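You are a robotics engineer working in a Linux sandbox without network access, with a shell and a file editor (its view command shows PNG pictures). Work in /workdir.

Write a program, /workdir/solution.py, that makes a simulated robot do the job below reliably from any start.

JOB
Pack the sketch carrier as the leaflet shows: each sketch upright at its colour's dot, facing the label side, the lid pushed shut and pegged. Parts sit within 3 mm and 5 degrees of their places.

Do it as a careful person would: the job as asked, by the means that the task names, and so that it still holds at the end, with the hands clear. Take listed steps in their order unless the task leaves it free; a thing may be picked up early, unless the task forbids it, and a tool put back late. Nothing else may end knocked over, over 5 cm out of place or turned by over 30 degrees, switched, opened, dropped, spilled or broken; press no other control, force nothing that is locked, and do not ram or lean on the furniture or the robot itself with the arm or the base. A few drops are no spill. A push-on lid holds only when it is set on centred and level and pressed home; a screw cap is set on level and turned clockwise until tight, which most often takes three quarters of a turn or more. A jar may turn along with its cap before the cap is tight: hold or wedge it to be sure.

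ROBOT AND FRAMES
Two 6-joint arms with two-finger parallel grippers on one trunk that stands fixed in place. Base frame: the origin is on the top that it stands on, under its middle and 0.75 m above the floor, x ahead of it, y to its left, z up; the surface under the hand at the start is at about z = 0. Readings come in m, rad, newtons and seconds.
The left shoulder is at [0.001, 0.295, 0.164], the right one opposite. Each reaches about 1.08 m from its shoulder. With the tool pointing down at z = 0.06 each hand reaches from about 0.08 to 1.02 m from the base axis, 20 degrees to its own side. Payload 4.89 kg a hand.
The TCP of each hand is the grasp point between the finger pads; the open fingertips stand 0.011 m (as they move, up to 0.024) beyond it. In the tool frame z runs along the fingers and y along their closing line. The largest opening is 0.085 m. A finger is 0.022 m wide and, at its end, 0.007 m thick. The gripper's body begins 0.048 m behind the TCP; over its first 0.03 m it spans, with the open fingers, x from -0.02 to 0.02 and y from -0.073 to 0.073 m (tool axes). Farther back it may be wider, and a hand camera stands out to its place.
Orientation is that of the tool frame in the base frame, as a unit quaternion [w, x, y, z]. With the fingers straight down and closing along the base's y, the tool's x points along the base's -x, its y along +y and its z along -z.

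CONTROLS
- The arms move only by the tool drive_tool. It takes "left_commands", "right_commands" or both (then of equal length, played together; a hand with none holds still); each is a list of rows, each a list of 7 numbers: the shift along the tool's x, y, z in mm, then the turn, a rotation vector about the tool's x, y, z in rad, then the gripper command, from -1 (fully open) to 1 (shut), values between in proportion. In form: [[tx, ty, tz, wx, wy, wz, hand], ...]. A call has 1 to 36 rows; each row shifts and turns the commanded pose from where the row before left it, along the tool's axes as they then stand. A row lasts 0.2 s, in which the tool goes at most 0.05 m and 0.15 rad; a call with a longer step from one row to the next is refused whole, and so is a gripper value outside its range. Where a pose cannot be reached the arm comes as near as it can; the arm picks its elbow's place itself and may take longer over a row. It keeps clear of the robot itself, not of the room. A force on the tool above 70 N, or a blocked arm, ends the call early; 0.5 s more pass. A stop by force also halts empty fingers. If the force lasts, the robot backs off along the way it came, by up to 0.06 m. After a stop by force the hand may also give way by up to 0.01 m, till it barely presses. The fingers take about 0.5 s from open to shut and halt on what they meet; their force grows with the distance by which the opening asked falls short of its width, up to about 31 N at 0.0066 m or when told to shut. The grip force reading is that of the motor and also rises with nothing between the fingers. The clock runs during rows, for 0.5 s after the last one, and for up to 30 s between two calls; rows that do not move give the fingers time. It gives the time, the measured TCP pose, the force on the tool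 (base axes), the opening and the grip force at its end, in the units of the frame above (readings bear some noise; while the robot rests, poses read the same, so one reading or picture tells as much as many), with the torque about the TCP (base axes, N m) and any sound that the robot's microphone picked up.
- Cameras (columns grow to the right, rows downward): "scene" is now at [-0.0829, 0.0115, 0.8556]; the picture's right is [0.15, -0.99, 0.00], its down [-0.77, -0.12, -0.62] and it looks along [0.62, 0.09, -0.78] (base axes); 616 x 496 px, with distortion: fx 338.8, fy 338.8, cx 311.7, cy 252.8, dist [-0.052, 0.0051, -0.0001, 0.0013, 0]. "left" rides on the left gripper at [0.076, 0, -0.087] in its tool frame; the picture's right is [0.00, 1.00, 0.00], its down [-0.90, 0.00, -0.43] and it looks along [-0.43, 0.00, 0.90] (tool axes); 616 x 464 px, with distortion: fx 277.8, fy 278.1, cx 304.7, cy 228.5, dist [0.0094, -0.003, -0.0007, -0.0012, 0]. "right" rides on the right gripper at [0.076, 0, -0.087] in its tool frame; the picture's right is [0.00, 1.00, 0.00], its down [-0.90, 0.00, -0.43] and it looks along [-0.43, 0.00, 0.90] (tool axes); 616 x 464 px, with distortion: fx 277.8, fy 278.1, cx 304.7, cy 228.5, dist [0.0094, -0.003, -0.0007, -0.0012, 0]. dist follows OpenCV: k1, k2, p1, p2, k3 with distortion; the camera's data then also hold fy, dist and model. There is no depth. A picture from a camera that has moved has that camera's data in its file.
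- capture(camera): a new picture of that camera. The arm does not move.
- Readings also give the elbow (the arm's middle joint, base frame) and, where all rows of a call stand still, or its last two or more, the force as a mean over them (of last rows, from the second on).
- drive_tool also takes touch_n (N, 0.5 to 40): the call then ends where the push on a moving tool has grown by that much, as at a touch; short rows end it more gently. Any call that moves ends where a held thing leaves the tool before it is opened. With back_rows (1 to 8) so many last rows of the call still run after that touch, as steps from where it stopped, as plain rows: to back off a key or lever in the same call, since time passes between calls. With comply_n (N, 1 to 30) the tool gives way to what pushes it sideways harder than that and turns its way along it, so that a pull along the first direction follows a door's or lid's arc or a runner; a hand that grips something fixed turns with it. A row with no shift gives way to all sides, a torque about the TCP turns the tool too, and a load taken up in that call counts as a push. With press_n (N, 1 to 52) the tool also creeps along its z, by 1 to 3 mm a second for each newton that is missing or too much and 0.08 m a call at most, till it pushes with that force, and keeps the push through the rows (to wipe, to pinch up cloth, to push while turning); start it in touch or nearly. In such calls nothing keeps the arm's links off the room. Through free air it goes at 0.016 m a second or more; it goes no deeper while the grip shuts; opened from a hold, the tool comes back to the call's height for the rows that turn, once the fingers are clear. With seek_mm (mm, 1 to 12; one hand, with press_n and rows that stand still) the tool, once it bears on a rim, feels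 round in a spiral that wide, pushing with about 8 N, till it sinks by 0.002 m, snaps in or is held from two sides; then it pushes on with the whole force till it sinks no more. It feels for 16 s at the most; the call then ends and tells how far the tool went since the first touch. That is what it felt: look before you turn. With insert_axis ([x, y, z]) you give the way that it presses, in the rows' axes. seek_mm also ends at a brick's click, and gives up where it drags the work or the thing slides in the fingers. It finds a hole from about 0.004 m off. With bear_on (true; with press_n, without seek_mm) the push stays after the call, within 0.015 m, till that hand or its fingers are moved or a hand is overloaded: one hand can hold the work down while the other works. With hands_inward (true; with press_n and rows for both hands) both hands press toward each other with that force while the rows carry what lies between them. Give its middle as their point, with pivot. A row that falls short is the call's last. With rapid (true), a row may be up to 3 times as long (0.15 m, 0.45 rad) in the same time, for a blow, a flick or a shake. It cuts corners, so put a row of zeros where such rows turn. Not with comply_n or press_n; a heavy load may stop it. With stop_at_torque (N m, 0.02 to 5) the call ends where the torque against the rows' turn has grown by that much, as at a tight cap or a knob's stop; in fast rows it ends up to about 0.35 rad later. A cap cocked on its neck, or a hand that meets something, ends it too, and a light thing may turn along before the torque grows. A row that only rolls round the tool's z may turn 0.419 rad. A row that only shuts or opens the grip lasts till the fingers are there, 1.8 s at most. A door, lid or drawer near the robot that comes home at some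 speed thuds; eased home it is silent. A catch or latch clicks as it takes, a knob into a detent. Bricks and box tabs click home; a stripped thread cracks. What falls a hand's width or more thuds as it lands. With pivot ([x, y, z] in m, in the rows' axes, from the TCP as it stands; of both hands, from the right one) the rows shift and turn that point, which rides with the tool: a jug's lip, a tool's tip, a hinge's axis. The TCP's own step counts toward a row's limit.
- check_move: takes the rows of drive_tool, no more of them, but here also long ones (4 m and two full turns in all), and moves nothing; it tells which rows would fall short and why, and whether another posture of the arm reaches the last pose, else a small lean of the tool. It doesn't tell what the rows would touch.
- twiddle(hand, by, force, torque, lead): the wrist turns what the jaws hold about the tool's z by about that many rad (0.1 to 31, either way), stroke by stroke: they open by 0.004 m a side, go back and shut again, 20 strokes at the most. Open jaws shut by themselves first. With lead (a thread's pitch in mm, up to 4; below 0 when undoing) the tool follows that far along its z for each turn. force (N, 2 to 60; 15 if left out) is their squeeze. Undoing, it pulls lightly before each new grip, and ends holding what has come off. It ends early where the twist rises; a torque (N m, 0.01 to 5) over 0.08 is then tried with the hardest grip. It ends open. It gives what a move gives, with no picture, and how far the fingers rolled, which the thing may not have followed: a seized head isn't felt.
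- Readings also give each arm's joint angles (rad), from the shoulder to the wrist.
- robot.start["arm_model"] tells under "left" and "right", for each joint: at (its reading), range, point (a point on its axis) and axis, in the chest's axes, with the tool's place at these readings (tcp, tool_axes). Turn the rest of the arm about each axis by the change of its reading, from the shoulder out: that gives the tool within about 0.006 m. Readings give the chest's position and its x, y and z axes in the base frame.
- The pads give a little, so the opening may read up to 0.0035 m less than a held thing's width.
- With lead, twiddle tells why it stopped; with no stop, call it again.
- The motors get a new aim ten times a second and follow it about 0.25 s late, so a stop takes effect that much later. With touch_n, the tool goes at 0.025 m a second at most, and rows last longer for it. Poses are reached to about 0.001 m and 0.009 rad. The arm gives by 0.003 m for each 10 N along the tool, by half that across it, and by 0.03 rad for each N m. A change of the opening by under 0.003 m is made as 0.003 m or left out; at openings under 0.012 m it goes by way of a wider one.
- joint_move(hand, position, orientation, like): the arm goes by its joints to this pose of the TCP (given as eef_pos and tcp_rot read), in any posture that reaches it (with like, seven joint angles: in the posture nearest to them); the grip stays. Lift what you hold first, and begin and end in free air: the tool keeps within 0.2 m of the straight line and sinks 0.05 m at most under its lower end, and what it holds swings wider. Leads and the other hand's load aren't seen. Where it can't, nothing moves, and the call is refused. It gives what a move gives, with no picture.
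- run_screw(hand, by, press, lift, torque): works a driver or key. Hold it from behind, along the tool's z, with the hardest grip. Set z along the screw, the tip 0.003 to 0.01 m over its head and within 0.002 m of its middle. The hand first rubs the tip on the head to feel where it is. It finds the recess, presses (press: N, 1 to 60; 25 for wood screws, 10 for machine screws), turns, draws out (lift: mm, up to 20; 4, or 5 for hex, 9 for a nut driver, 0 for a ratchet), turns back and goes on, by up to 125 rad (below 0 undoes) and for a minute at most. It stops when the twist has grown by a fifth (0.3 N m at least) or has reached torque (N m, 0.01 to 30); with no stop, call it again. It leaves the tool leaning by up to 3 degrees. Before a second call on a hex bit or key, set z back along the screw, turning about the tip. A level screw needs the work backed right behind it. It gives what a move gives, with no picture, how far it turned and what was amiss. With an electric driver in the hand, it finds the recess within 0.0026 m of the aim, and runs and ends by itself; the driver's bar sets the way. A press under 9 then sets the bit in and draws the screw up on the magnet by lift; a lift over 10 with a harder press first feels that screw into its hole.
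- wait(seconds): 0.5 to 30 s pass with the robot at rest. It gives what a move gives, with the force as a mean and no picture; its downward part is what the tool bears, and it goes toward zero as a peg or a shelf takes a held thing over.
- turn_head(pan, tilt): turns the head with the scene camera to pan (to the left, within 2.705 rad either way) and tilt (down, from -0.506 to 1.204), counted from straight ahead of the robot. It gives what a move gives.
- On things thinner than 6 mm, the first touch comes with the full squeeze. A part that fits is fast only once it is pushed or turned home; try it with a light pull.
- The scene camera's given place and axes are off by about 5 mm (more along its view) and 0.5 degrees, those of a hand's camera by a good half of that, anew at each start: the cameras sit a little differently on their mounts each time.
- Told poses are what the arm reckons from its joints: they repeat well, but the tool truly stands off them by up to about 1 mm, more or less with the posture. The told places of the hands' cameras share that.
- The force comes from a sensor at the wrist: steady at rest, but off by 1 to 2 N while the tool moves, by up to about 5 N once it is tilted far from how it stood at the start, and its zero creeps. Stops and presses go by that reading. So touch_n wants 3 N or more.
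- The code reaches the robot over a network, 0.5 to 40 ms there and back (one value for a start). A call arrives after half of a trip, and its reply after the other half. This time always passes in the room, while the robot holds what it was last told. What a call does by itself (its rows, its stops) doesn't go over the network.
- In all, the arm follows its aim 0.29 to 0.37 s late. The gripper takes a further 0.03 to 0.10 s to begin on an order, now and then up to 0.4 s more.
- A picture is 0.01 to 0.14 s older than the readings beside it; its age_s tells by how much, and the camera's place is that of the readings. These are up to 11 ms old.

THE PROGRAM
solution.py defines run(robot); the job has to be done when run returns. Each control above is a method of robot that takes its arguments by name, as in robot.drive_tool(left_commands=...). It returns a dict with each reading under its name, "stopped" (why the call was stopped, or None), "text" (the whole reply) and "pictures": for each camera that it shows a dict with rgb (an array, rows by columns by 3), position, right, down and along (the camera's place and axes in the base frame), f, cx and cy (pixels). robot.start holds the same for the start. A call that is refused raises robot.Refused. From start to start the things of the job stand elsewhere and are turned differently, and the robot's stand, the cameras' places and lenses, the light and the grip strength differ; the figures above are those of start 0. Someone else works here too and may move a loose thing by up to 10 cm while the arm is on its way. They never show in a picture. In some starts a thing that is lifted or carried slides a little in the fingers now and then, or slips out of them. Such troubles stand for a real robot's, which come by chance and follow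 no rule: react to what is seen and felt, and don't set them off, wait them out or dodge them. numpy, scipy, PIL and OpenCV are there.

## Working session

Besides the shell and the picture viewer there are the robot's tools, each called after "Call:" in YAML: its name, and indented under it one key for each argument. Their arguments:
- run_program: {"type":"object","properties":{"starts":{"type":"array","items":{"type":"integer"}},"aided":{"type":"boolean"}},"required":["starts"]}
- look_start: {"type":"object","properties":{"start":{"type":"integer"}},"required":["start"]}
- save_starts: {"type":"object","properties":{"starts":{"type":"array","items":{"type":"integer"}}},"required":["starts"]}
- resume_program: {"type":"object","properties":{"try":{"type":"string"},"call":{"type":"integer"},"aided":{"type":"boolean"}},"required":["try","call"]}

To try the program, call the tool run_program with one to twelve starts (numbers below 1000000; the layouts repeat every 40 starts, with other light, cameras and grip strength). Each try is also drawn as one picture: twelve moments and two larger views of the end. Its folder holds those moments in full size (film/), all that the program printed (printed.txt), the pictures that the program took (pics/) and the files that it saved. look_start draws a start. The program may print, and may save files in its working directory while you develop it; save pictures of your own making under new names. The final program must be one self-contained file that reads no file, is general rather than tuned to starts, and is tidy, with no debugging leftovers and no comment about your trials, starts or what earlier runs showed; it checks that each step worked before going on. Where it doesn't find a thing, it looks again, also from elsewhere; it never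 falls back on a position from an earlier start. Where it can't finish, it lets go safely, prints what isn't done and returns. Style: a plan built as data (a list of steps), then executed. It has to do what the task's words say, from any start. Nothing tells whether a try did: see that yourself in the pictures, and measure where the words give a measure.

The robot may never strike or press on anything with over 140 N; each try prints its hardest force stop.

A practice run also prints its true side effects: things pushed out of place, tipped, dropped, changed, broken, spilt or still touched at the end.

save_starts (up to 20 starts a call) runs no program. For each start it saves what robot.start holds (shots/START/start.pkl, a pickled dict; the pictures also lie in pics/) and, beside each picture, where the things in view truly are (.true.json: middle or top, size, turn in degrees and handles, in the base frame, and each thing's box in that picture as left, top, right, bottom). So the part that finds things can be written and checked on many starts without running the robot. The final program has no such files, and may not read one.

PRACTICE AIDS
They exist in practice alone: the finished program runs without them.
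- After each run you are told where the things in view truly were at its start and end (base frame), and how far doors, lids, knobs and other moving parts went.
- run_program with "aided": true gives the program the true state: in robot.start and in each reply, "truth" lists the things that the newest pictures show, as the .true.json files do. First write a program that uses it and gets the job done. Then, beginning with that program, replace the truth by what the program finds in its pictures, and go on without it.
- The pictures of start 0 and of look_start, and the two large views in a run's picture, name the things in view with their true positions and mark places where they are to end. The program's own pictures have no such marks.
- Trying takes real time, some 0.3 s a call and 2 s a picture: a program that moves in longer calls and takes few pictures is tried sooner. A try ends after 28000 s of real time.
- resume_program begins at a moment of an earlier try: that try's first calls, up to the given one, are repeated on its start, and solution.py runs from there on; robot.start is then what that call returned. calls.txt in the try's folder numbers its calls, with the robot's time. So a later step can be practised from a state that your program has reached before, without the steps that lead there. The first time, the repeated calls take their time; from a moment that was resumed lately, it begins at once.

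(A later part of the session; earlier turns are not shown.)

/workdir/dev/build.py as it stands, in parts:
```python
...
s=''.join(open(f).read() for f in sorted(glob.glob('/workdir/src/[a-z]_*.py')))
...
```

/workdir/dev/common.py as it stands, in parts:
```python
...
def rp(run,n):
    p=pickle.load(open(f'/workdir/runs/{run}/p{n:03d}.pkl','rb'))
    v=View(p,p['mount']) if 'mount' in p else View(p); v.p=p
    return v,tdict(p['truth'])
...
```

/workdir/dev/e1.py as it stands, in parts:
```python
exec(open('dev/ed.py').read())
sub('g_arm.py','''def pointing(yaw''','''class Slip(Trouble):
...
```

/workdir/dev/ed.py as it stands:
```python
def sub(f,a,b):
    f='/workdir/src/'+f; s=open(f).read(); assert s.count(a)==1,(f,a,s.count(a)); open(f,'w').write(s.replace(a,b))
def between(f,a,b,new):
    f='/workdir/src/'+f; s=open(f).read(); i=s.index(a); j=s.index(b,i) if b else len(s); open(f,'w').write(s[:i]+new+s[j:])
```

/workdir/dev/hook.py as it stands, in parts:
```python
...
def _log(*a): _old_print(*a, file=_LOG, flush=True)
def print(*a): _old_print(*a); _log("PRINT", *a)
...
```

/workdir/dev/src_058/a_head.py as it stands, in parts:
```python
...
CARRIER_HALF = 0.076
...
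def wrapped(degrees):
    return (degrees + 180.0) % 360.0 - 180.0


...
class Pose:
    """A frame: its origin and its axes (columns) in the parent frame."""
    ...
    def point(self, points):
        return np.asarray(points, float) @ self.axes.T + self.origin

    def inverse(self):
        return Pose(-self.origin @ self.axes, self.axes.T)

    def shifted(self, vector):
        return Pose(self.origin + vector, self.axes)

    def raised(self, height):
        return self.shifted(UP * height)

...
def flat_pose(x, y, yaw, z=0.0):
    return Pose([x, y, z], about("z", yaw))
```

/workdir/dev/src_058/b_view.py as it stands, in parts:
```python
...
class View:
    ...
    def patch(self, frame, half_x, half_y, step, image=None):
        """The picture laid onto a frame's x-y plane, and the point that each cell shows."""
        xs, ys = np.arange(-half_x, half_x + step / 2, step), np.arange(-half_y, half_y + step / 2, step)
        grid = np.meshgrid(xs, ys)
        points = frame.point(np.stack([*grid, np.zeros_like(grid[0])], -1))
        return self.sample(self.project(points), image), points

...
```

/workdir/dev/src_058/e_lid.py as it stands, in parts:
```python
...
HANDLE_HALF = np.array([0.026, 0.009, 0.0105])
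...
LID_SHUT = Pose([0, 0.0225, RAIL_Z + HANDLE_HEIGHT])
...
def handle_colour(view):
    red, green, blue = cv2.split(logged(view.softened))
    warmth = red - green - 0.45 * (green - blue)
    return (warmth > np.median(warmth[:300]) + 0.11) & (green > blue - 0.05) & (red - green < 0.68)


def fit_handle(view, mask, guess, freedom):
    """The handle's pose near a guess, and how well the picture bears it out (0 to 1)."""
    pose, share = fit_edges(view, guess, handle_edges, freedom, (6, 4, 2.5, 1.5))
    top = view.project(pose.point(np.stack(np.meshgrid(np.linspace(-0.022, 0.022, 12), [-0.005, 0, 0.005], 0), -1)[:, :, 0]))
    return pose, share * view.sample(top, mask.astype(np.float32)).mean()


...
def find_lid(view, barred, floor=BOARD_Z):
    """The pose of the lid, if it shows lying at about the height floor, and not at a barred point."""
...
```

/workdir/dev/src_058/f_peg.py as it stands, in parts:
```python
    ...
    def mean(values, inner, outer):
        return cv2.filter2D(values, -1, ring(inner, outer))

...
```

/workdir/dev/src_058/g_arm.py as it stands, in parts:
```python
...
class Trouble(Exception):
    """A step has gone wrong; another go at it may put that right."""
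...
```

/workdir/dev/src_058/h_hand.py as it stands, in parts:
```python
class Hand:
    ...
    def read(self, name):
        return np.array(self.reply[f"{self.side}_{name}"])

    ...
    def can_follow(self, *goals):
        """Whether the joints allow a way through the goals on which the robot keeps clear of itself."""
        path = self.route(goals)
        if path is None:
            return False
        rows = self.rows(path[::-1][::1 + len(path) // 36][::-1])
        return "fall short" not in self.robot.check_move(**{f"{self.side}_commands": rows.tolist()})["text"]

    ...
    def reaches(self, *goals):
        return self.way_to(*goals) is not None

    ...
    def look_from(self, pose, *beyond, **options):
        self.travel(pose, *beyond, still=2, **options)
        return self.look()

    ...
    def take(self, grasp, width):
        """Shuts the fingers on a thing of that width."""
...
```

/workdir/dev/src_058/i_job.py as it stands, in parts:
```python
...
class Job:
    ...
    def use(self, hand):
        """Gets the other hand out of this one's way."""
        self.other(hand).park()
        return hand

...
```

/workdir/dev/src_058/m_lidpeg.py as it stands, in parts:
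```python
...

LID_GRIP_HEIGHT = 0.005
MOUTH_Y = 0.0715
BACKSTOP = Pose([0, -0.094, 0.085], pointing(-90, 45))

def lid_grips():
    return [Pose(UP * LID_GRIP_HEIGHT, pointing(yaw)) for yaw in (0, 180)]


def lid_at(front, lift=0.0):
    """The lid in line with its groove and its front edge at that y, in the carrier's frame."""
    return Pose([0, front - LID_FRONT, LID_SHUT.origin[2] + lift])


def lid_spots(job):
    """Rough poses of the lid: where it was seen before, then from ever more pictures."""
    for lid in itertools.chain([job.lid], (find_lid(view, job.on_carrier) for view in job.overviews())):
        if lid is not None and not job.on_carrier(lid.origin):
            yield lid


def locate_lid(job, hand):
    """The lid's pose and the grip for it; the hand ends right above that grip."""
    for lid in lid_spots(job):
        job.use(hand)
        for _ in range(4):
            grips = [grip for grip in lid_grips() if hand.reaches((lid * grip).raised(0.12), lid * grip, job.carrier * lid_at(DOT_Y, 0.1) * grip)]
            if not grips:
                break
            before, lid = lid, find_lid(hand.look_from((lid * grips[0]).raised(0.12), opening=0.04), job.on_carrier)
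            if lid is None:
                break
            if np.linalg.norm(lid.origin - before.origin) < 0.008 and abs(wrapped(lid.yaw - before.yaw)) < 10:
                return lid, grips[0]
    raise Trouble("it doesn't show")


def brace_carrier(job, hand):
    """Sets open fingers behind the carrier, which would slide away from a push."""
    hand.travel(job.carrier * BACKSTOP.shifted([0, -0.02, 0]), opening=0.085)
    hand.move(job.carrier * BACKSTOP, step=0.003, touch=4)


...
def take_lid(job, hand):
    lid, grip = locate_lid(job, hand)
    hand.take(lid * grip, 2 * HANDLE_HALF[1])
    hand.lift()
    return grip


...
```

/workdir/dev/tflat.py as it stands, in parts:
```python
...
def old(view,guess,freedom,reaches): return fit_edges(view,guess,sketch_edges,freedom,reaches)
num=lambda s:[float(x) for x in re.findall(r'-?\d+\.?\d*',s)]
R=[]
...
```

```bash
cd /workdir; for r in 060_start128 060_start127 058_start106; do echo "=== $r"; sed -n '/===== slide the lid/,/===== peg/p' runs/$r/log.txt | grep -v "fit_carrier" | cut -c1-175 | head -$([ $r = 060_start128 ] && echo 90 || echo 12); done
```

```text
=== 060_start128
===== slide the lid shut
 279.0 l shut_lid/take_lid/locate_lid [592.1 110.4 160. ] e[ 0.8 -0.6 -0.3] r[-0.1  0.2 -0.2] F[ 0.3  0.4 -0.3] gap40.0  
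   PIC 44 left shut_lid/take_lid/locate_lid TRUTH 
      find_lid [588.7 106.4  35. ] y0.8 t0.0,0.0
 280.4 l take_lid/take/reach_for [588.7 106.4  65. ] e[-0.1 -1.1  0.5] r[-0.1 -0.  -0.2] F[-0.1  0.5 -0.3] gap40.0  
 282.2 l take_lid/take/reach_for [588.7 106.4  40. ] e[-0.2  0.2 -0.6] r[-0.1 -0.  -0.2] F[0.1 0.3 0.1] gap40.0  
 283.9 l shut_lid/take_lid/take [588.7 106.4  40. ] e[-0.2  0.2 -0.6] r[-0.1 -0.  -0.2] F[-0.1 -0.1  0.4] gap0.0  
 285.3 l shut_lid/take_lid/take [588.7 106.4  40. ] e[-0.2  0.2 -0.6] r[-0.1 -0.  -0.2] F[0.4 0.3 0.2] gap40.0  
 286.5 l shut_lid/take_lid/take [588.7 106.4  65. ] e[-0.2  0.1 -0.5] r[-0.1 -0.1 -0.2] F[ 0.5  0.4 -0.7] gap40.0  
PRINT slide the lid shut: the fingers missed it
 291.6 l clear_hands/clear/park [360. 340. 380.] e[ 0.4 -0.8  0.6] r[ 0.2 -0.1 -0.1] F[ 0.8 -0.1 -0.2] gap40.0  
 296.3 l shut_lid/lid_in_groove/watch_carrier [471.6 -53.6 230. ] e[-0.3  0.1 -0.9] r[ 0.1  0.1 -0. ] F[-0.3  0.3  0.1] gap40.0  
   PIC 45 left shut_lid/lid_in_groove/watch_carrier TRUTH 
      find_lid_in_groove [  3.2 143.  134.5] y-5.9 t0.0,0.0
 297.7 l draw_lid_out/take/reach_for [471.3  48.8 164.5] e[-0.3  0.5  0.2] r[-0.3  0.2 -0.3] F[ 0.2  0.  -0.5] gap40.0  
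 299.5 l draw_lid_out/take/reach_for [471.3  48.8 139.5] e[ 0.1 -0.2 -0.5] r[-0.1  0.2 -0.3] F[0.1 0.4 0.6] gap40.0  
 301.3 l shut_lid/draw_lid_out/take [471.3  48.8 139.5] e[ 0.1 -0.2 -0.6] r[-0.1  0.2 -0.3] F[-0.1  0.6  0.3] gap0.0  
 302.9 l shut_lid/draw_lid_out/take [471.3  48.8 139.5] e[ 0.1 -0.2 -0.6] r[-0.1  0.2 -0.3] F[0.  0.6 0.5] gap40.0  
 304.2 l shut_lid/draw_lid_out/take [471.3  48.8 164.5] e[-0.2  0.1 -0.3] r[-0.1  0.2 -0.3] F[-0.3  0.9 -0.8] gap40.0  
PRINT slide the lid shut: the fingers missed it
 308.5 l clear_hands/clear/park [360. 340. 380.] e[-1.3 -0.6  0.2] r[ 0.1 -0.2  0.2] F[ 0.2  0.2 -0.2] gap40.0  
 313.1 l shut_lid/lid_in_groove/watch_carrier [471.9 -54.3 230. ] e[-0.3  0.1 -0.7] r[0.1 0.1 0. ] F[0.  0.5 0.3] gap40.0  
   PIC 46 left shut_lid/lid_in_groove/watch_carrier TRUTH 
      find_lid_in_groove None
 315.3 l shut_lid/lid_in_groove/watch_carrier [471.9 -54.3 230. ] e[-0.4  0.1 -0.2] r[ 0.1  0.1 -0. ] F[ 0.6  0.4 -0.4] gap40.0  
   PIC 47 left shut_lid/lid_in_groove/watch_carrier TRUTH 
      find_lid_in_groove [  0.6 133.6 134.5] y-5.5 t0.0,0.0
 319.3 r shut_lid/brace_carrier [ 477.7 -208.4   85. ] e[-0.8  0.6 -0.1] r[ 0.3  0.3 -0.1] F[ 1.5  0.6 -1.6] gap85.3  
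 321.3 r shut_lid/brace_carrier [ 477.  -188.4   85. ] e[-0.3  0.4 -0.2] r[ 0.1  0.3 -0.2] F[ 1.2  0.2 -1.3] gap85.3  
 322.7 l shut_lid/reach_for [469.2  39.1 164.5] e[0.  0.2 0.3] r[ 0.   0.  -0.2] F[ 0.3 -0.1  0.2] gap40.0  
 324.6 l shut_lid/reach_for [469.2  39.1 139.5] e[ 0.  -0.3 -0.3] r[ 0.2 -0.  -0.1] F[-0.2  0.2  0. ] gap40.0  
 330.0 l shut_lid/push_lid_home [473.6 -79.9 139.5] e[ 0.7  0.7 -0.4] r[ 0.2 -0.  -0.1] F[ 0.2  0.8 -0.2] gap40.0  
 332.2 l shut_lid/push_lid_home [474.1 -94.9 139.5] e[ 0.7  0.  -0.7] r[ 0.2 -0.  -0.1] F[ 0.   0.3 -0.4] gap40.0  
 333.6 l shut_lid/push_lid_home [473.9 -88.9 169.5] e[ 0.5  0.5 -0.3] r[ 0.2 -0.  -0.1] F[-0.1  0.1 -1. ] gap40.0  
 334.9 r shut_lid/unbrace_carrier [ 478.1 -218.4   95. ] e[-0.4  0.6  0. ] r[ 0.1  0.3 -0.2] F[ 0.9  0.7 -1.3] gap85.3  
 338.6 r shut_lid/unbrace_carrier/park [ 360. -340.  380.] e[-0.1  0.1  0.4] r[ 0.2 -0.3  0.1] F[ 0.1  0.2 -0.5] gap85.3  
 340.4 l shut_lid/lid_in_groove/watch_carrier [472.  -54.5 230. ] e[ 0.3  0.2 -0.7] r[ 0.  -0.3 -0.2] F[-0.3 -0.4  0.4] gap40.0  
   PIC 48 left shut_lid/lid_in_groove/watch_carrier TRUTH 
      find_lid_in_groove None
 342.6 l shut_lid/lid_in_groove/watch_carrier [471.9 -54.4 230. ] e[0.7 0.1 0.1] r[ 0.1  0.  -0.1] F[-0.2  0.  -0.3] gap40.0  
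   PIC 49 left shut_lid/lid_in_groove/watch_carrier TRUTH 
      find_lid_in_groove [ -4.2 134.1 134.5] y-4.6 t0.0,0.0
PRINT slide the lid shut: it isn't shut
 347.6 l clear_hands/clear/park [360. 340. 380.] e[-1.3 -1.  -0.5] r[-0.1 -0.1 -0. ] F[ 0.4 -0.2  0. ] gap40.0  
===== slide the lid shut
 352.3 l shut_lid/lid_in_groove/watch_carrier [472.1 -54.4 230. ] e[1.  0.3 0.1] r[0.2 0.2 0.3] F[-0.4  0.2  0.2] gap40.0  
   PIC 50 left shut_lid/lid_in_groove/watch_carrier TRUTH 
      find_lid_in_groove None
 354.5 l shut_lid/lid_in_groove/watch_carrier [472.  -54.4 230. ] e[0.9 0.5 0.4] r[ 0.1 -0.1  0.2] F[-0.1  0.1  0.1] gap40.0  
   PIC 51 left shut_lid/lid_in_groove/watch_carrier TRUTH 
      find_lid_in_groove None
 357.3 l shut_lid/take_lid/locate_lid [592.1 110.4 160. ] e[-0.1  0.   0.2] r[0.  0.  0.2] F[0.5 0.1 0.4] gap40.0  
   PIC 52 left shut_lid/take_lid/locate_lid TRUTH 
      find_lid [513.  112.5  35. ] y-3.5 t0.0,0.0
 359.9 l shut_lid/take_lid/locate_lid [513.  112.5 160. ] e[ 0.3 -0.2  0.1] r[-0.1  0.  -0. ] F[0.  0.2 0.2] gap40.0  
   PIC 53 left shut_lid/take_lid/locate_lid TRUTH 
      find_lid [513.6 113.2  35. ] y-2.9 t0.0,0.0
 361.4 l take_lid/take/reach_for [513.6 113.2  65. ] e[-0.2  0.  -0.1] r[-0.1  0.  -0.2] F[ 0.3 -0.2  0.1] gap40.0  
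 363.0 l take_lid/take/reach_for [513.6 113.2  40. ] e[ 0.1  0.  -0.6] r[-0.1  0.1  0.3] F[0.  0.9 0.5] gap40.0  
 364.6 l shut_lid/take_lid/take [513.6 113.2  40. ] e[ 0.1  0.  -0.4] r[-0.1  0.   0.3] F[0.6 0.7 0.5] gap18.1  
 366.9 l shut_lid/take_lid/lift [513.6 113.2 240. ] e[-0.2  0.3 -0.1] r[-0.1  0.1  0.3] F[-0.2 -0.1 -1.8] gap18.1  
 368.5 l shut_lid/slide_lid_in [466.7  92.8 174.5] e[-0.1 -0.2  0.4] r[ 0.  -0.1 -0.1] F[-0.3 -0.1 -1.3] gap18.1  
 372.1 r shut_lid/slide_lid_in/brace_carrier [ 477.8 -208.5   85. ] e[-1.2 -0.6  0. ] r[-0.3 -0.   0.1] F[ 1.6  0.4 -1.4] gap85.3  
 374.2 r shut_lid/slide_lid_in/brace_carrier [ 477.1 -188.5   85. ] e[-0.6 -0.3 -0.4] r[ 0.1 -0.1  0.1] F[ 1.5  0.5 -1.6] gap85.3  
 375.4 l shut_lid/slide_lid_in/watch_carrier [466.7  92.8 174.5] e[-0.1 -0.2 -0.1] r[ 0.  -0.1 -0.1] F[ 0.   0.2 -1. ] gap18.1  
   PIC 54 left shut_lid/slide_lid_in/watch_carrier TRUTH 
      held_lid d[ 0.4 -0.  -0. ]
 376.5 l shut_lid/slide_lid_in/enter_groove [467.9  69.9 155.5] e[-0.1 -0.4 -0.2] r[ 0.  -0.1 -0.2] F[-0.3  0.3 -1.2] gap18.1  
 379.8 l shut_lid/slide_lid_in/enter_groove [467.9  69.9 133.5] e[-0.2 -0.1  4.6] r[ 0.  -0.1 -0.2] F[ 0.   0.3 -0.9] gap18.1 TOUCH 
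 380.9 l shut_lid/slide_lid_in/enter_groove [467.9  69.9 138.1] e[-0.1 -0.1  0. ] r[ 0.  -0.1 -0.2] F[ 0.3  0.3 -1. ] gap18.1  
 383.7 l shut_lid/slide_lid_in/enter_groove [469.2  38.4 138.1] e[-0.2  0.1  0. ] r[-0.1 -0.   0.2] F[ 0.2  0.2 -0.8] gap18.1  
 388.5 l shut_lid/slide_lid_in [473.1 -63.5 138.1] e[ 0.4 -1.1  0.4] r[0.1 0.1 0.1] F[-1.2  0.9  0.1] gap18.1  
 389.9 l shut_lid/slide_lid_in [473.1 -63.5 138.1] e[ 0.4 -1.1  0.4] r[0.1 0.1 0.1] F[-0.2  0.5 -0.1] gap40.5  
 391.4 l shut_lid/push_lid_home [473.7 -79.5 138.1] e[ 0.9 -1.   0.5] r[ 0.2  0.1 -0. ] F[-0.1  0.9 -0.3] gap40.5  
 393.8 l shut_lid/push_lid_home [474.3 -94.5 138.1] e[1.1 5.1 0.5] r[0.3 0.4 0.1] F[-1.8  2.4  0.3] gap40.7 TOUCH 
 395.2 l shut_lid/push_lid_home [475.2 -83.4 168.6] e[-1.  -0.7 -0.6] r[ 0.  -0.1 -0. ] F[ 0.2  0.2 -1. ] gap40.5  
 396.4 r shut_lid/unbrace_carrier [ 479.5 -217.9   95. ] e[-0.6 -3.   0. ] r[ 0.2 -0.1 -0.2] F[ 1.2  0.6 -1.5] gap85.3  
 400.1 r shut_lid/unbrace_carrier/park [ 360. -340.  380.] e[-0.8 -1.5 -0.1] r[ 0.  -0.2 -0.2] F[-0.3  0.6 -0.6] gap85.3  
 401.9 l shut_lid/lid_in_groove/watch_carrier [473.1 -54.  230. ] e[-0.9 -0.   0.3] r[-0.4 -0.5  0.1] F[ 0.  -0.2  0.2] gap40.5  
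   PIC 55 left shut_lid/lid_in_groove/watch_carrier TRUTH 
      find_lid_in_groove [  0.1  22.4 134.5] y-0.3 t0.0,0.0
===== peg the lid
=== 060_start127
===== slide the lid shut
 292.9 l shut_lid/take_lid/locate_lid [587.3 207.4 160. ] e[-0.2  0.1  0.6] r[-0.  -0.1 -0.1] F[-0.1 -0.2  0.5] gap40.5  
   PIC 44 left shut_lid/take_lid/locate_lid TRUTH 
      find_lid [589.  207.1  35. ] y0.2 t0.0,0.0
 294.4 l take_lid/take/reach_for [589.  207.1  65. ] e[-0.2  0.2 -0.1] r[ 0.1  0.2 -0.1] F[ 0.   0.1 -0.2] gap40.5  
 296.1 l take_lid/take/reach_for [589.  207.1  40. ] e[-0.2 -0.1  0.1] r[-0.   0.1 -0.1] F[-0.4  0.  -0.3] gap40.5  
 298.0 l shut_lid/take_lid/take [589.  207.1  40. ] e[-0.2 -0.1 -0. ] r[-0.   0.1 -0.1] F[-0.4 -0.2 -0.4] gap0.0  
 299.7 l shut_lid/take_lid/take [589.  207.1  40. ] e[-0.2 -0.1 -0. ] r[-0.   0.1 -0.1] F[-0.3 -0.1 -0.4] gap40.0  
 301.0 l shut_lid/take_lid/take [589.  207.1  65. ] e[-0.5 -0.1 -0.4] r[-0.   0.1 -0.1] F[-0.3  0.  -0.6] gap40.0  
PRINT slide the lid shut: the fingers missed it
 306.3 l clear_hands/clear/park [360. 340. 380.] e[ 0.5 -0.6 -0.3] r[-0.2 -0.2 -0. ] F[ 0.3 -0.2 -0.3] gap40.0  
 311.1 l shut_lid/lid_in_groove/watch_carrier [473.7  46.3 230. ] e[ 0.  -0.1  0.2] r[0.1 0.1 0.1] F[-0.2 -0.3  0.5] gap40.0  
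=== 058_start106
===== slide the lid shut
 293.0 l shut_lid/take_lid/locate_lid [639.4 156.8 160. ] e[-0.   0.6  0.8] r[0. 0. 0.] F[-0.5 -0.2  0.2] gap39.6  
   PIC 45 left shut_lid/take_lid/locate_lid TRUTH 
      find_lid [637.6 156.5  35. ] y0.2 t0.0,0.0
 294.4 l take_lid/take/reach_for [637.6 156.5  65. ] e[-0.4 -0.2  0.4] r[0.1 0.1 0.1] F[0.3 0.6 0.3] gap39.6  
 296.3 l take_lid/take/reach_for [637.6 156.5  40. ] e[ 0.  -0.1  0.3] r[0.1 0.1 0.1] F[-0.2 -0.3  0.1] gap39.6  
 298.0 l shut_lid/take_lid/take [637.6 156.5  40. ] e[ 0.  -0.1  0.3] r[0.1 0.1 0.1] F[-0.3 -0.2  0.2] gap0.0  
 299.4 l shut_lid/take_lid/take [637.6 156.5  40. ] e[ 0.  -0.1  0.2] r[0.1 0.1 0.1] F[-0.5 -0.4  0.3] gap39.9  
 300.7 l shut_lid/take_lid/take [637.6 156.5  65. ] e[-0.1 -0.2  0.1] r[0.1 0.1 0.1] F[ 0.1 -0.1 -0.5] gap39.9  
PRINT slide the lid shut: the fingers missed it
 305.7 l clear_hands/clear/park [360. 340. 380.] e[-0.9 -1.  -0.9] r[-0.2 -0.   0.3] F[ 0.2 -0.3  0.3] gap39.9  
 310.4 l shut_lid/lid_in_groove/watch_carrier [516.9  -5.  230. ] e[-0.5 -0.4  0.3] r[ 0.  -0.1  0.1] F[-0.2 -0.2  0.4] gap39.9  
```

```bash
cd /workdir; cat src/e_lid.py; cd dev; python3 show.py 2 0.8 060_start128:45,47,50,55; grep -h "find_lid_in_groove" ../runs/0[3-6]*/log.txt | grep -v None | awk '{gsub(/[\[\]]/," "); print int($3/10)*10}' | sort -n | uniq -c
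```

```text
# ---------------------------------------------------------------- finding the lid
# The lid's frame has its origin on top of the handle, x along the handle and y toward the peg hole.

HANDLE_HALF = np.array([0.026, 0.009, 0.0105])
HANDLE_HEIGHT = 0.024
LID_HALF_WIDTH, LID_FRONT, LID_BACK = 0.072, -0.0925, 0.0525
LID_SHUT = Pose([0, 0.0225, RAIL_Z + HANDLE_HEIGHT])


def handle_edges(eye):
    return box_edges(HANDLE_HALF, eye, 0.003, -UP * HANDLE_HALF[2])


def handle_colour(view):
    red, green, blue = cv2.split(logged(view.softened))
    warmth = red - green - 0.45 * (green - blue)
    return (warmth > np.median(warmth[:300]) + 0.11) & (green > blue - 0.05) & (red - green < 0.68)


def fit_handle(view, mask, guess, freedom):
    """The handle's pose near a guess, and how well the picture bears it out (0 to 1)."""
    pose, share = fit_edges(view, guess, handle_edges, freedom, (6, 4, 2.5, 1.5))
    top = view.project(pose.point(np.stack(np.meshgrid(np.linspace(-0.022, 0.022, 12), [-0.005, 0, 0.005], 0), -1)[:, :, 0]))
    return pose, share * view.sample(top, mask.astype(np.float32)).mean()


def plate_tint(view):
    return logged(view.rgb) @ np.float32([-1, 0.6, 0.4])


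def plate_evidence(view, lid):
    """How much greener the picture is inside the clear plate's outline than outside it."""
    tint = plate_tint(view)
    along = np.linspace(-0.06, 0.06, 25)
    sides = [(np.c_[along, np.full(25, y)], [0, np.sign(y)]) for y in (LID_FRONT, LID_BACK)]
    sides += [(np.c_[np.full(8, x), np.linspace(-0.086, -0.058, 8)], [np.sign(x), 0]) for x in (-LID_HALF_WIDTH, LID_HALF_WIDTH)]
    steps = []
    for points, outward in sides:
        places = points[:, None] + np.outer([-0.008, -0.006, -0.004, 0.004, 0.006, 0.008], outward)
        pixels = view.project(lid.point(np.dstack([places, np.full(places.shape[:2], -2 * HANDLE_HALF[2])])))
        values = view.sample(pixels, tint)
        steps += list((values[:, :3].mean(1) - values[:, 3:].mean(1)) * view.inside(pixels).all(1))
    return np.mean(np.clip(np.array(steps) / 0.04, -1, 1))


def find_lid(view, barred, floor=BOARD_Z):
    """The pose of the lid, if it shows lying at about the height floor, and not at a barred point."""
    mask = handle_colour(view)
    best, best_score = None, 0.0
    for outline, _ in blobs(mask, 50)[:25]:
        middle, size, angle = cv2.minAreaRect(view.onto(outline, floor + 0.018)[:, :2].astype(np.float32))
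        if not (0.042 < max(size) < 0.080 and 0.013 < min(size) < 0.042) or barred(view.onto(outline.mean(0), RIM_Z)[0]):
            continue
        guess = flat_pose(*middle, angle + 90 * (size[1] > size[0]), floor + HANDLE_HEIGHT)
        pose, share = fit_handle(view, mask, guess, [0.005, 0.005, 0, 0, 0, 0.1])
        ways = sorted(((plate_evidence(view, lid), lid) for lid in (pose, pose * flat_pose(0, 0, 180))), key=lambda way: way[0])
        evidence, lid = ways[1]
        if share > 0.3 and evidence > 0.25 and evidence > ways[0][0] + 0.2 and share + evidence > best_score:
            best, best_score = lid, share + evidence
    return best


def held_lid(view, expected):
    """The pose of the lid between the fingers, set right along its handle by the plate's edge under the camera."""
    side = np.sign(expected.inverse().point(view.pose.origin)[0])
    edge = expected * Pose([side * LID_HALF_WIDTH, -0.02, -2 * HANDLE_HALF[2]])
    tint, points = view.patch(edge, 0.009, 0.05, 0.0002, cv2.GaussianBlur(plate_tint(view), (0, 0), 1))
    steps = np.median(side * (tint[:, :-10] - tint[:, 10:]), 0)
    across = edge.inverse().point(points[0, steps.argmax() + 5])[0]
    return expected * Pose([across, 0, 0]) if steps.max() > 0.02 else expected


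def find_lid_in_groove(view, carrier):
    """The pose of the lid, if it shows anywhere along its groove."""
    mask = handle_colour(view)
    cover, points = view.patch(carrier * LID_SHUT.shifted([0, 0.06, 0]), 0.022, 0.075, 0.001, mask.astype(np.float32))
    bands = np.convolve(cover.mean(1), np.r_[[-0.5] * 4, [1] * 16, [-0.5] * 4] / 16, "same")
    guess = Pose(points[bands.argmax()].mean(0), carrier.axes)
    lid, share = fit_handle(view, mask, guess, [0.002, 0.005, 0, 0, 0, 0.01])
    return lid if share > 0.3 else None
     72 20
     13 110
      2 130
      1 140
```

View /workdir/dev/m.png

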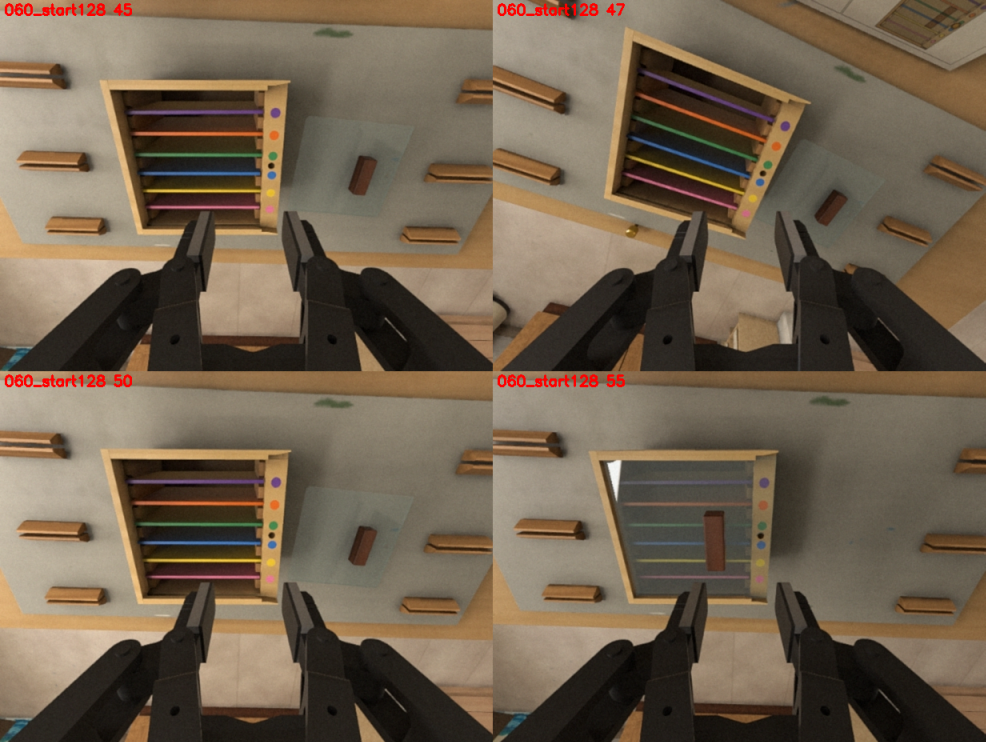

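```bash
cd /workdir/dev; cat common.py | head -50; cat > tF.py <<'E'
from common import *
import re,glob
def cases():
    for f in sorted(glob.glob('/workdir/runs/0[3-6]*/log.txt')):
        L=open(f).read().split('\n'); run=f.split('/')[-2]
        for i,l in enumerate(L):
            if 'find_lid_in_groove' in l:
                pic=next(x for x in L[i::-1] if x.startswith('   PIC')); car=next(x for x in L[i::-1] if 'fit_carrier' in x and 'None' not in x)
                v=[float(x) for x in re.findall(r'-?\d+\.?\d*',car)]
                yield run,int(pic.split()[1]),flat_pose(v[1]/1000,v[2]/1000,v[4]),l.split('groove')[1].strip()
for run,n,carrier,res in cases():
    try: view=rp(run,n)[0]
    except Exception as e: continue
    mask = handle_colour(view)
    cover, points = view.patch(carrier * LID_SHUT.shifted([0, 0.06, 0]), 0.022, 0.075, 0.001, mask.astype(np.float32))
    bands = np.convolve(cover.mean(1), np.r_[[-0.5] * 4, [1] * 16, [-0.5] * 4] / 16, "same")
    guess = Pose(points[bands.argmax()].mean(0), carrier.axes)
    lid, share = fit_handle(view, mask, guess, [0.002, 0.005, 0, 0, 0, 0.01])
    rel=carrier.inverse()*lid
    low=find_lid(view, lambda p: np.abs(carrier.inverse().point(p)[:2]).max()<CARRIER_HALF+0.005)
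    print(run,n,f'{share:.2f}',np.round(rel.origin[:2]*1000,1),f'{rel.yaw:.1f}','board' if low is not None else '')
E
python3 tF.py > /tmp/tF.txt; awk '$3>0.15' /tmp/tF.txt | sort -k3 -n | awk 'NR<=22 || /board/ || / 1[0-9][0-9]\./'; grep -c board /tmp/tF.txt; wc -l /tmp/tF.txt
```

```text
import sys,pickle,time,glob,json,os
exec(''.join(open(f).read() for f in sorted(glob.glob('/workdir/src/[a-g]_*.py'))))
np.set_printoptions(suppress=True,precision=2,linewidth=220)
MOUNTS=pickle.load(open('/workdir/dev/mounts.pkl','rb'))
RUNS=['011_start1','011_start2','011_start3','011_start6','011_start8','011_start10','011_start12','011_start21']
def tdict(l): return {t['name'].replace(' sea sketch','').replace('sketch carrier ','').replace('sketch ','').replace('sliding ','').replace('locking ',''):t for t in l or []}
def truth(s):
    T={}
    for f in glob.glob(f'/workdir/shots/{s}/pics/*.true.json'):
        d=json.load(open(f)); d=d if isinstance(d,list) else d.get('things',d.get('truth'))
        T.update(tdict(d))
    return T
def shot(s,cam): return View(pickle.load(open(f'/workdir/shots/{s}/start.pkl','rb'))['pictures'][cam])
def pic(r,n,h=None):
    p=pickle.load(open(f'/workdir/runs/{r}/{n}.pkl','rb'))
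    v=View(p,MOUNTS[r,h]) if h else View(p); v.p=p
    return v,tdict(p['truth'])
def mont(ims,cols,f='/workdir/dev/m.png',scale=1):
    ims=[np.clip(i,0,255).astype(np.uint8) for i in ims]; ims=[i if i.ndim==3 else np.dstack([i]*3) for i in ims]
    H=max(i.shape[0] for i in ims); W=max(i.shape[1] for i in ims)
    ims=[np.pad(i,((0,H-i.shape[0]),(0,W-i.shape[1]),(0,0))) for i in ims]
    ims+=[np.zeros_like(ims[0])]*(-len(ims)%cols)
    im=np.vstack([np.hstack(ims[i:i+cols]) for i in range(0,len(ims),cols)])
    cv2.imwrite(f,cv2.resize(im,None,fx=scale,fy=scale,interpolation=cv2.INTER_CUBIC if scale>1 else cv2.INTER_AREA)[:,:,::-1])
def rp(run,n):
    p=pickle.load(open(f'/workdir/runs/{run}/p{n:03d}.pkl','rb'))
    v=View(p,p['mount']) if 'mount' in p else View(p); v.p=p
    return v,tdict(p['truth'])
def logpics(run,pat):
    import re
    return [int(l.split()[1]) for l in open(f'/workdir/runs/{run}/log.txt') if l.startswith('   PIC') and re.search(pat,l.split('TRUTH')[0])]
036_start53 55 0.16 [ 1.1 41.3] 0.1 board
036_start70 46 0.16 [ -3.6 153.4] -5.2 board
036_start53 82 0.17 [-0.7 39. ] 3.7 board
058_start106 47 0.18 [  1.2 142.3] -5.7 board
052_start20 55 0.19 [  3.3 148.4] -11.3 board
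030_start30 46 0.21 [  1.8 148.2] -5.4 board
036_start53 56 0.22 [-4.  36.7] 0.7 board
060_start128 46 0.26 [ -0.2 143.3] -6.2 board
036_start53 81 0.27 [ 0.9 44.8] -1.0 board
060_start128 48 0.28 [ -0.3 143.2] -5.9 board
060_start128 50 0.28 [ -2.6 143.8] -6.1 board
058_start106 46 0.29 [  2.7 151.4] -6.1 board
060_start128 51 0.30 [ -0.7 133.8] -4.7 board
060_start128 47 0.31 [  0.6 133.5] -5.6 board
060_start128 49 0.31 [ -4.3 134.1] -4.6 board
060_start128 45 0.33 [  3.2 143.1] -6.0 board
036_start53 65 0.52 [ -2.5 116.1] 2.1 
036_start53 87 0.52 [ -2.5 116.1] 1.9 
036_start53 62 0.53 [ -2.4 115.9] 1.7 
036_start53 70 0.53 [ -2.6 116. ] 1.9 
036_start53 74 0.53 [ -2.4 116. ] 2.1 
036_start53 88 0.53 [ -2.5 116.1] 2.1 
036_start53 47 0.54 [ -2.6 116.1] 2.1 
036_start53 48 0.54 [ -2.5 116. ] 2.0 
036_start53 61 0.55 [ -2.3 116.1] 2.7 
036_start53 66 0.57 [ -2.4 115.9] 3.5 
036_start53 69 0.57 [ -2.4 116. ] 2.5 board
036_start53 73 0.57 [ -2.5 115.8] 3.5 
036_start53 91 0.59 [ -2.5 115.8] 3.0 
046_start100 46 0.59 [ 0.1 22.4] -0.4 board
35
126 /tmp/tF.txt
```

```bash
cd /workdir; python3 - <<'E'
exec(open('dev/ed.py').read())
sub('e_lid.py','return lid if share > 0.3 else None','return lid if share > 0.42 else None')
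between('m_lidpeg.py','def locate_lid(','def brace_carrier(','''def lid_holds(job, hand, lid):
    """Poses on the lid from which the hand can take it and slide it in, each with the grip that it then has.

    Where the wrist's range ends, the fingers come down askew and turn the lid as they shut.
    """
    for askew, grip in itertools.product(LID_TURNS, lid_grips()):
        hold = flat_pose(0, 0, askew) * grip
        if hand.reaches((lid * hold).raised(0.12), lid * hold, *(job.carrier * lid_at(front, 0.1) * grip for front in (0.095, -0.07))):
            yield hold, grip


def locate_lid(job, hand):
    """A grasp on the lid and the grip that it gives; the hand ends right above it."""
    for lid in lid_spots(job):
        for _ in range(4):
            hold, grip = next(lid_holds(job, job.use(hand), lid), (None, None))
            if hold is None:
                break
            before, lid = lid, find_lid(hand.look_from((lid * hold).raised(0.12), lid * hold, opening=0.04), job.on_carrier)
            if lid is None:
                break
            if np.linalg.norm(lid.origin - before.origin) < 0.008 and abs(wrapped(lid.yaw - before.yaw)) < 10 and hand.can_follow(lid * hold):
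                return lid * hold, grip
    raise Trouble("it doesn't show")


''')
sub('m_lidpeg.py','''    lid, grip = locate_lid(job, hand)
    hand.take(lid * grip, 2 * HANDLE_HALF[1])''','''    grasp, grip = locate_lid(job, hand)
    hand.take(grasp, 2 * HANDLE_HALF[1])''')
sub('m_lidpeg.py','LID_GRIP_HEIGHT = 0.005\n','LID_GRIP_HEIGHT = 0.005\nLID_TURNS = (0, 6, -6, 12, -12)\n')
E
cat > dev/exp_askew.py <<'E'

PLAN = [s for s in PLAN if s.action not in (pack_sketch, peg_lid)]
_ol = shut_lid
def _sl(job):
    global LID_TURNS
    if abs(wrapped(job.lid.yaw - 180)) > 25: LID_TURNS = (12,) if job.lid.origin[0] > 0.62 else (-12,)
    _log("TURNS", LID_TURNS, job.lid.yaw); _ol(job)
PLAN = [s._replace(action=_sl) if s.action is _ol else s for s in PLAN]
E
python3 dev/build.py hook exp_askew
```

```text
2251 lines
```

Call:
run_program:
  starts: [58,98,138,3,2,12]
  aided: true

```text
start 58: the program ran to its end; ended at 133 s after 101 calls; force stops 0; side effects: none; picture: runs/061_start58/film.png
truly, at the start (base frame, m): pink sea sketch middle [0.611, -0.17, 0.056], turned 90.0 degrees; yellow sea sketch middle [0.501, 0.405, 0.056], turned 90.0 degrees; blue sea sketch middle [0.501, -0.17, 0.056], turned 90.0 degrees; green sea sketch middle [0.611, 0.405, 0.056], turned 90.0 degrees; orange sea sketch middle [0.721, -0.17, 0.056], turned 90.0 degrees; purple sea sketch middle [0.721, 0.405, 0.056], turned 90.0 degrees; sliding lid middle [0.644, 0.237, 0.023], turned -90.0 degrees; locking peg middle [0.779, -0.096, 0.016], turned 64.0 degrees; sketch carrier leaflet middle [0.287, 0.108, 0.133], turned 82.0 degrees; sketch carrier middle [0.565, 0.056, 0.065], turned 90.0 degrees; sketch carrier work board middle [0.6, 0.1, 0.015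], turned 90.0 degrees
truly, at the end (base frame, m): pink sea sketch middle [0.611, -0.17, 0.056], turned 90.0 degrees; yellow sea sketch middle [0.501, 0.405, 0.056], turned 90.0 degrees; blue sea sketch middle [0.501, -0.17, 0.056], turned 90.0 degrees; green sea sketch middle [0.611, 0.405, 0.056], turned 90.0 degrees; orange sea sketch middle [0.721, -0.17, 0.056], turned 90.0 degrees; purple sea sketch middle [0.721, 0.405, 0.056], turned 90.0 degrees; sliding lid middle [0.565, 0.053, 0.122], turned 90.0 degrees; locking peg middle [0.779, -0.096, 0.016], turned 64.0 degrees; sketch carrier leaflet middle [0.287, 0.108, 0.133], turned 82.0 degrees
slide the lid shut: the fingers missed it
The carrier is packed, shut and pegged.

start 98: the program ran to its end; ended at 135 s after 98 calls; force stops 0; side effects: none; picture: runs/061_start98/film.png
truly, at the start (base frame, m): pink sea sketch middle [0.611, -0.17, 0.056], turned 90.0 degrees; yellow sea sketch middle [0.501, 0.405, 0.056], turned 90.0 degrees; blue sea sketch middle [0.501, -0.17, 0.056], turned 90.0 degrees; green sea sketch middle [0.611, 0.405, 0.056], turned 90.0 degrees; orange sea sketch middle [0.721, -0.17, 0.056], turned 90.0 degrees; purple sea sketch middle [0.721, 0.405, 0.056], turned 90.0 degrees; sliding lid middle [0.644, 0.237, 0.023], turned -90.0 degrees; locking peg middle [0.779, -0.096, 0.016], turned 64.0 degrees; sketch carrier leaflet middle [0.287, 0.108, 0.133], turned 82.0 degrees; sketch carrier middle [0.565, 0.056, 0.065], turned 90.0 degrees; sketch carrier work board middle [0.6, 0.1, 0.015], turned 90.0 degrees
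truly, at the end (base frame, m): pink sea sketch middle [0.611, -0.17, 0.056], turned 90.0 degrees; yellow sea sketch middle [0.501, 0.405, 0.056], turned 90.0 degrees; blue sea sketch middle [0.501, -0.17, 0.056], turned 90.0 degrees; green sea sketch middle [0.611, 0.405, 0.056], turned 90.0 degrees; orange sea sketch middle [0.721, -0.17, 0.056], turned 90.0 degrees; purple sea sketch middle [0.721, 0.405, 0.056], turned 90.0 degrees; sliding lid middle [0.565, 0.055, 0.122], turned 90.0 degrees; locking peg middle [0.779, -0.096, 0.016], turned 64.0 degrees; sketch carrier leaflet middle [0.287, 0.108, 0.133], turned 82.0 degrees
slide the lid shut: it slipped out of the left hand
The carrier is packed, shut and pegged.

start 138: the program ran to its end; ended at 107 s after 78 calls; force stops 0; side effects: none; picture: runs/061_start138/film.png
truly, at the start (base frame, m): pink sea sketch middle [0.611, -0.17, 0.056], turned 90.0 degrees; yellow sea sketch middle [0.501, 0.405, 0.056], turned 90.0 degrees; blue sea sketch middle [0.501, -0.17, 0.056], turned 90.0 degrees; green sea sketch middle [0.611, 0.405, 0.056], turned 90.0 degrees; orange sea sketch middle [0.721, -0.17, 0.056], turned 90.0 degrees; purple sea sketch middle [0.721, 0.405, 0.056], turned 90.0 degrees; sliding lid middle [0.644, 0.237, 0.023], turned -90.0 degrees; locking peg middle [0.779, -0.096, 0.016], turned 64.0 degrees; sketch carrier leaflet middle [0.286, 0.108, 0.133], turned 82.0 degrees; sketch carrier middle [0.565, 0.056, 0.065], turned 90.0 degrees; sketch carrier work board middle [0.6, 0.1, 0.015], turned 90.0 degrees
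truly, at the end (base frame, m): pink sea sketch middle [0.611, -0.17, 0.056], turned 90.0 degrees; yellow sea sketch middle [0.501, 0.405, 0.056], turned 90.0 degrees; blue sea sketch middle [0.501, -0.17, 0.056], turned 90.0 degrees; green sea sketch middle [0.611, 0.405, 0.056], turned 90.0 degrees; orange sea sketch middle [0.721, -0.17, 0.056], turned 90.0 degrees; purple sea sketch middle [0.721, 0.405, 0.056], turned 90.0 degrees; sliding lid middle [0.565, 0.053, 0.122], turned 90.0 degrees; locking peg middle [0.779, -0.096, 0.016], turned 64.0 degrees; sketch carrier leaflet middle [0.286, 0.108, 0.133], turned 82.0 degrees
The carrier is packed, shut and pegged.

start 3: the program ran to its end; ended at 99 s after 74 calls; force stops 0; side effects: none; picture: runs/061_start3/film.png
truly, at the start (base frame, m): pink sea sketch middle [0.561, -0.22, 0.056], turned 90.0 degrees; yellow sea sketch middle [0.451, 0.355, 0.056], turned 90.0 degrees; blue sea sketch middle [0.451, -0.22, 0.056], turned 90.0 degrees; green sea sketch middle [0.561, 0.355, 0.056], turned 90.0 degrees; orange sea sketch middle [0.671, -0.22, 0.056], turned 90.0 degrees; purple sea sketch middle [0.671, 0.355, 0.056], turned 90.0 degrees; sliding lid middle [0.638, 0.186, 0.023], turned 90.0 degrees; locking peg middle [0.653, -0.124, 0.027], turned 125.0 degrees; sketch carrier middle [0.515, 0.006, 0.065], turned 90.0 degrees; sketch carrier work board middle [0.55, 0.05, 0.015], turned 90.0 degrees; sketch carrier leaflet middle [0.245, -0.01, 0.133], turned 94.0 degrees
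truly, at the end (base frame, m): pink sea sketch middle [0.561, -0.22, 0.056], turned 90.0 degrees; yellow sea sketch middle [0.451, 0.355, 0.056], turned 90.0 degrees; blue sea sketch middle [0.451, -0.22, 0.056], turned 90.0 degrees; green sea sketch middle [0.561, 0.355, 0.056], turned 90.0 degrees; orange sea sketch middle [0.671, -0.22, 0.056], turned 90.0 degrees; purple sea sketch middle [0.671, 0.355, 0.056], turned 90.0 degrees; sliding lid middle [0.516, 0.003, 0.122], turned 90.0 degrees; locking peg middle [0.653, -0.124, 0.027], turned 125.0 degrees
The carrier is packed, shut and pegged.

start 2: the program ran to its end; ended at 117 s after 95 calls; force stops 0; side effects: none; picture: runs/061_start2/film.png
truly, at the start (base frame, m): pink sea sketch middle [0.511, -0.22, 0.056], turned 90.0 degrees; yellow sea sketch middle [0.401, 0.355, 0.056], turned 90.0 degrees; blue sea sketch middle [0.401, -0.22, 0.056], turned 90.0 degrees; green sea sketch middle [0.511, 0.355, 0.056], turned 90.0 degrees; orange sea sketch middle [0.621, -0.22, 0.056], turned 90.0 degrees; purple sea sketch middle [0.621, 0.355, 0.056], turned 90.0 degrees; sliding lid middle [0.588, 0.186, 0.023], turned 90.0 degrees; locking peg middle [0.589, -0.125, 0.027], turned 112.0 degrees; sketch carrier middle [0.465, 0.006, 0.065], turned 90.0 degrees; sketch carrier work board middle [0.5, 0.05, 0.015], turned 90.0 degrees; sketch carrier leaflet middle [0.189, 0.066, 0.133], turned 84.0 degrees
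truly, at the end (base frame, m): pink sea sketch middle [0.511, -0.22, 0.056], turned 90.0 degrees; yellow sea sketch middle [0.401, 0.355, 0.056], turned 90.0 degrees; blue sea sketch middle [0.401, -0.22, 0.056], turned 90.0 degrees; green sea sketch middle [0.51, 0.36, 0.056], turned 90.0 degrees; orange sea sketch middle [0.621, -0.22, 0.056], turned 90.0 degrees; purple sea sketch middle [0.621, 0.355, 0.056], turned 90.0 degrees; sliding lid middle [0.466, 0.004, 0.122], turned 90.0 degrees; locking peg middle [0.589, -0.125, 0.027], turned 112.0 degrees; sketch carrier leaflet middle [0.189, 0.066, 0.133], turned 84.0 degrees
slide the lid shut: the fingers met something on their way in
The carrier is packed, shut and pegged.

start 12: the program ran to its end; ended at 106 s after 74 calls; force stops 0; side effects: none; picture: runs/061_start12/film.png
truly, at the start (base frame, m): pink sea sketch middle [0.561, -0.22, 0.056], turned 90.0 degrees; yellow sea sketch middle [0.451, 0.355, 0.056], turned 90.0 degrees; blue sea sketch middle [0.451, -0.22, 0.056], turned 90.0 degrees; green sea sketch middle [0.561, 0.355, 0.056], turned 90.0 degrees; orange sea sketch middle [0.671, -0.22, 0.056], turned 90.0 degrees; purple sea sketch middle [0.671, 0.355, 0.056], turned 90.0 degrees; sliding lid middle [0.604, 0.195, 0.023], turned 176.0 degrees; locking peg middle [0.687, -0.084, 0.027], turned 171.0 degrees; sketch carrier middle [0.515, 0.006, 0.065], turned 90.0 degrees; sketch carrier work board middle [0.55, 0.05, 0.015], turned 90.0 degrees; sketch carrier leaflet middle [0.226, 0.073, 0.133], turned 82.0 degrees
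truly, at the end (base frame, m): pink sea sketch middle [0.561, -0.22, 0.056], turned 90.0 degrees; yellow sea sketch middle [0.451, 0.355, 0.056], turned 90.0 degrees; blue sea sketch middle [0.451, -0.22, 0.056], turned 90.0 degrees; green sea sketch middle [0.561, 0.355, 0.056], turned 90.0 degrees; orange sea sketch middle [0.671, -0.22, 0.056], turned 90.0 degrees; purple sea sketch middle [0.671, 0.355, 0.056], turned 90.0 degrees; sliding lid middle [0.515, 0.004, 0.122], turned 90.0 degrees; locking peg middle [0.687, -0.084, 0.027], turned 171.0 degrees; sketch carrier leaflet middle [0.226, 0.073, 0.133], turned 82.0 degrees
The carrier is packed, shut and pegged.
```

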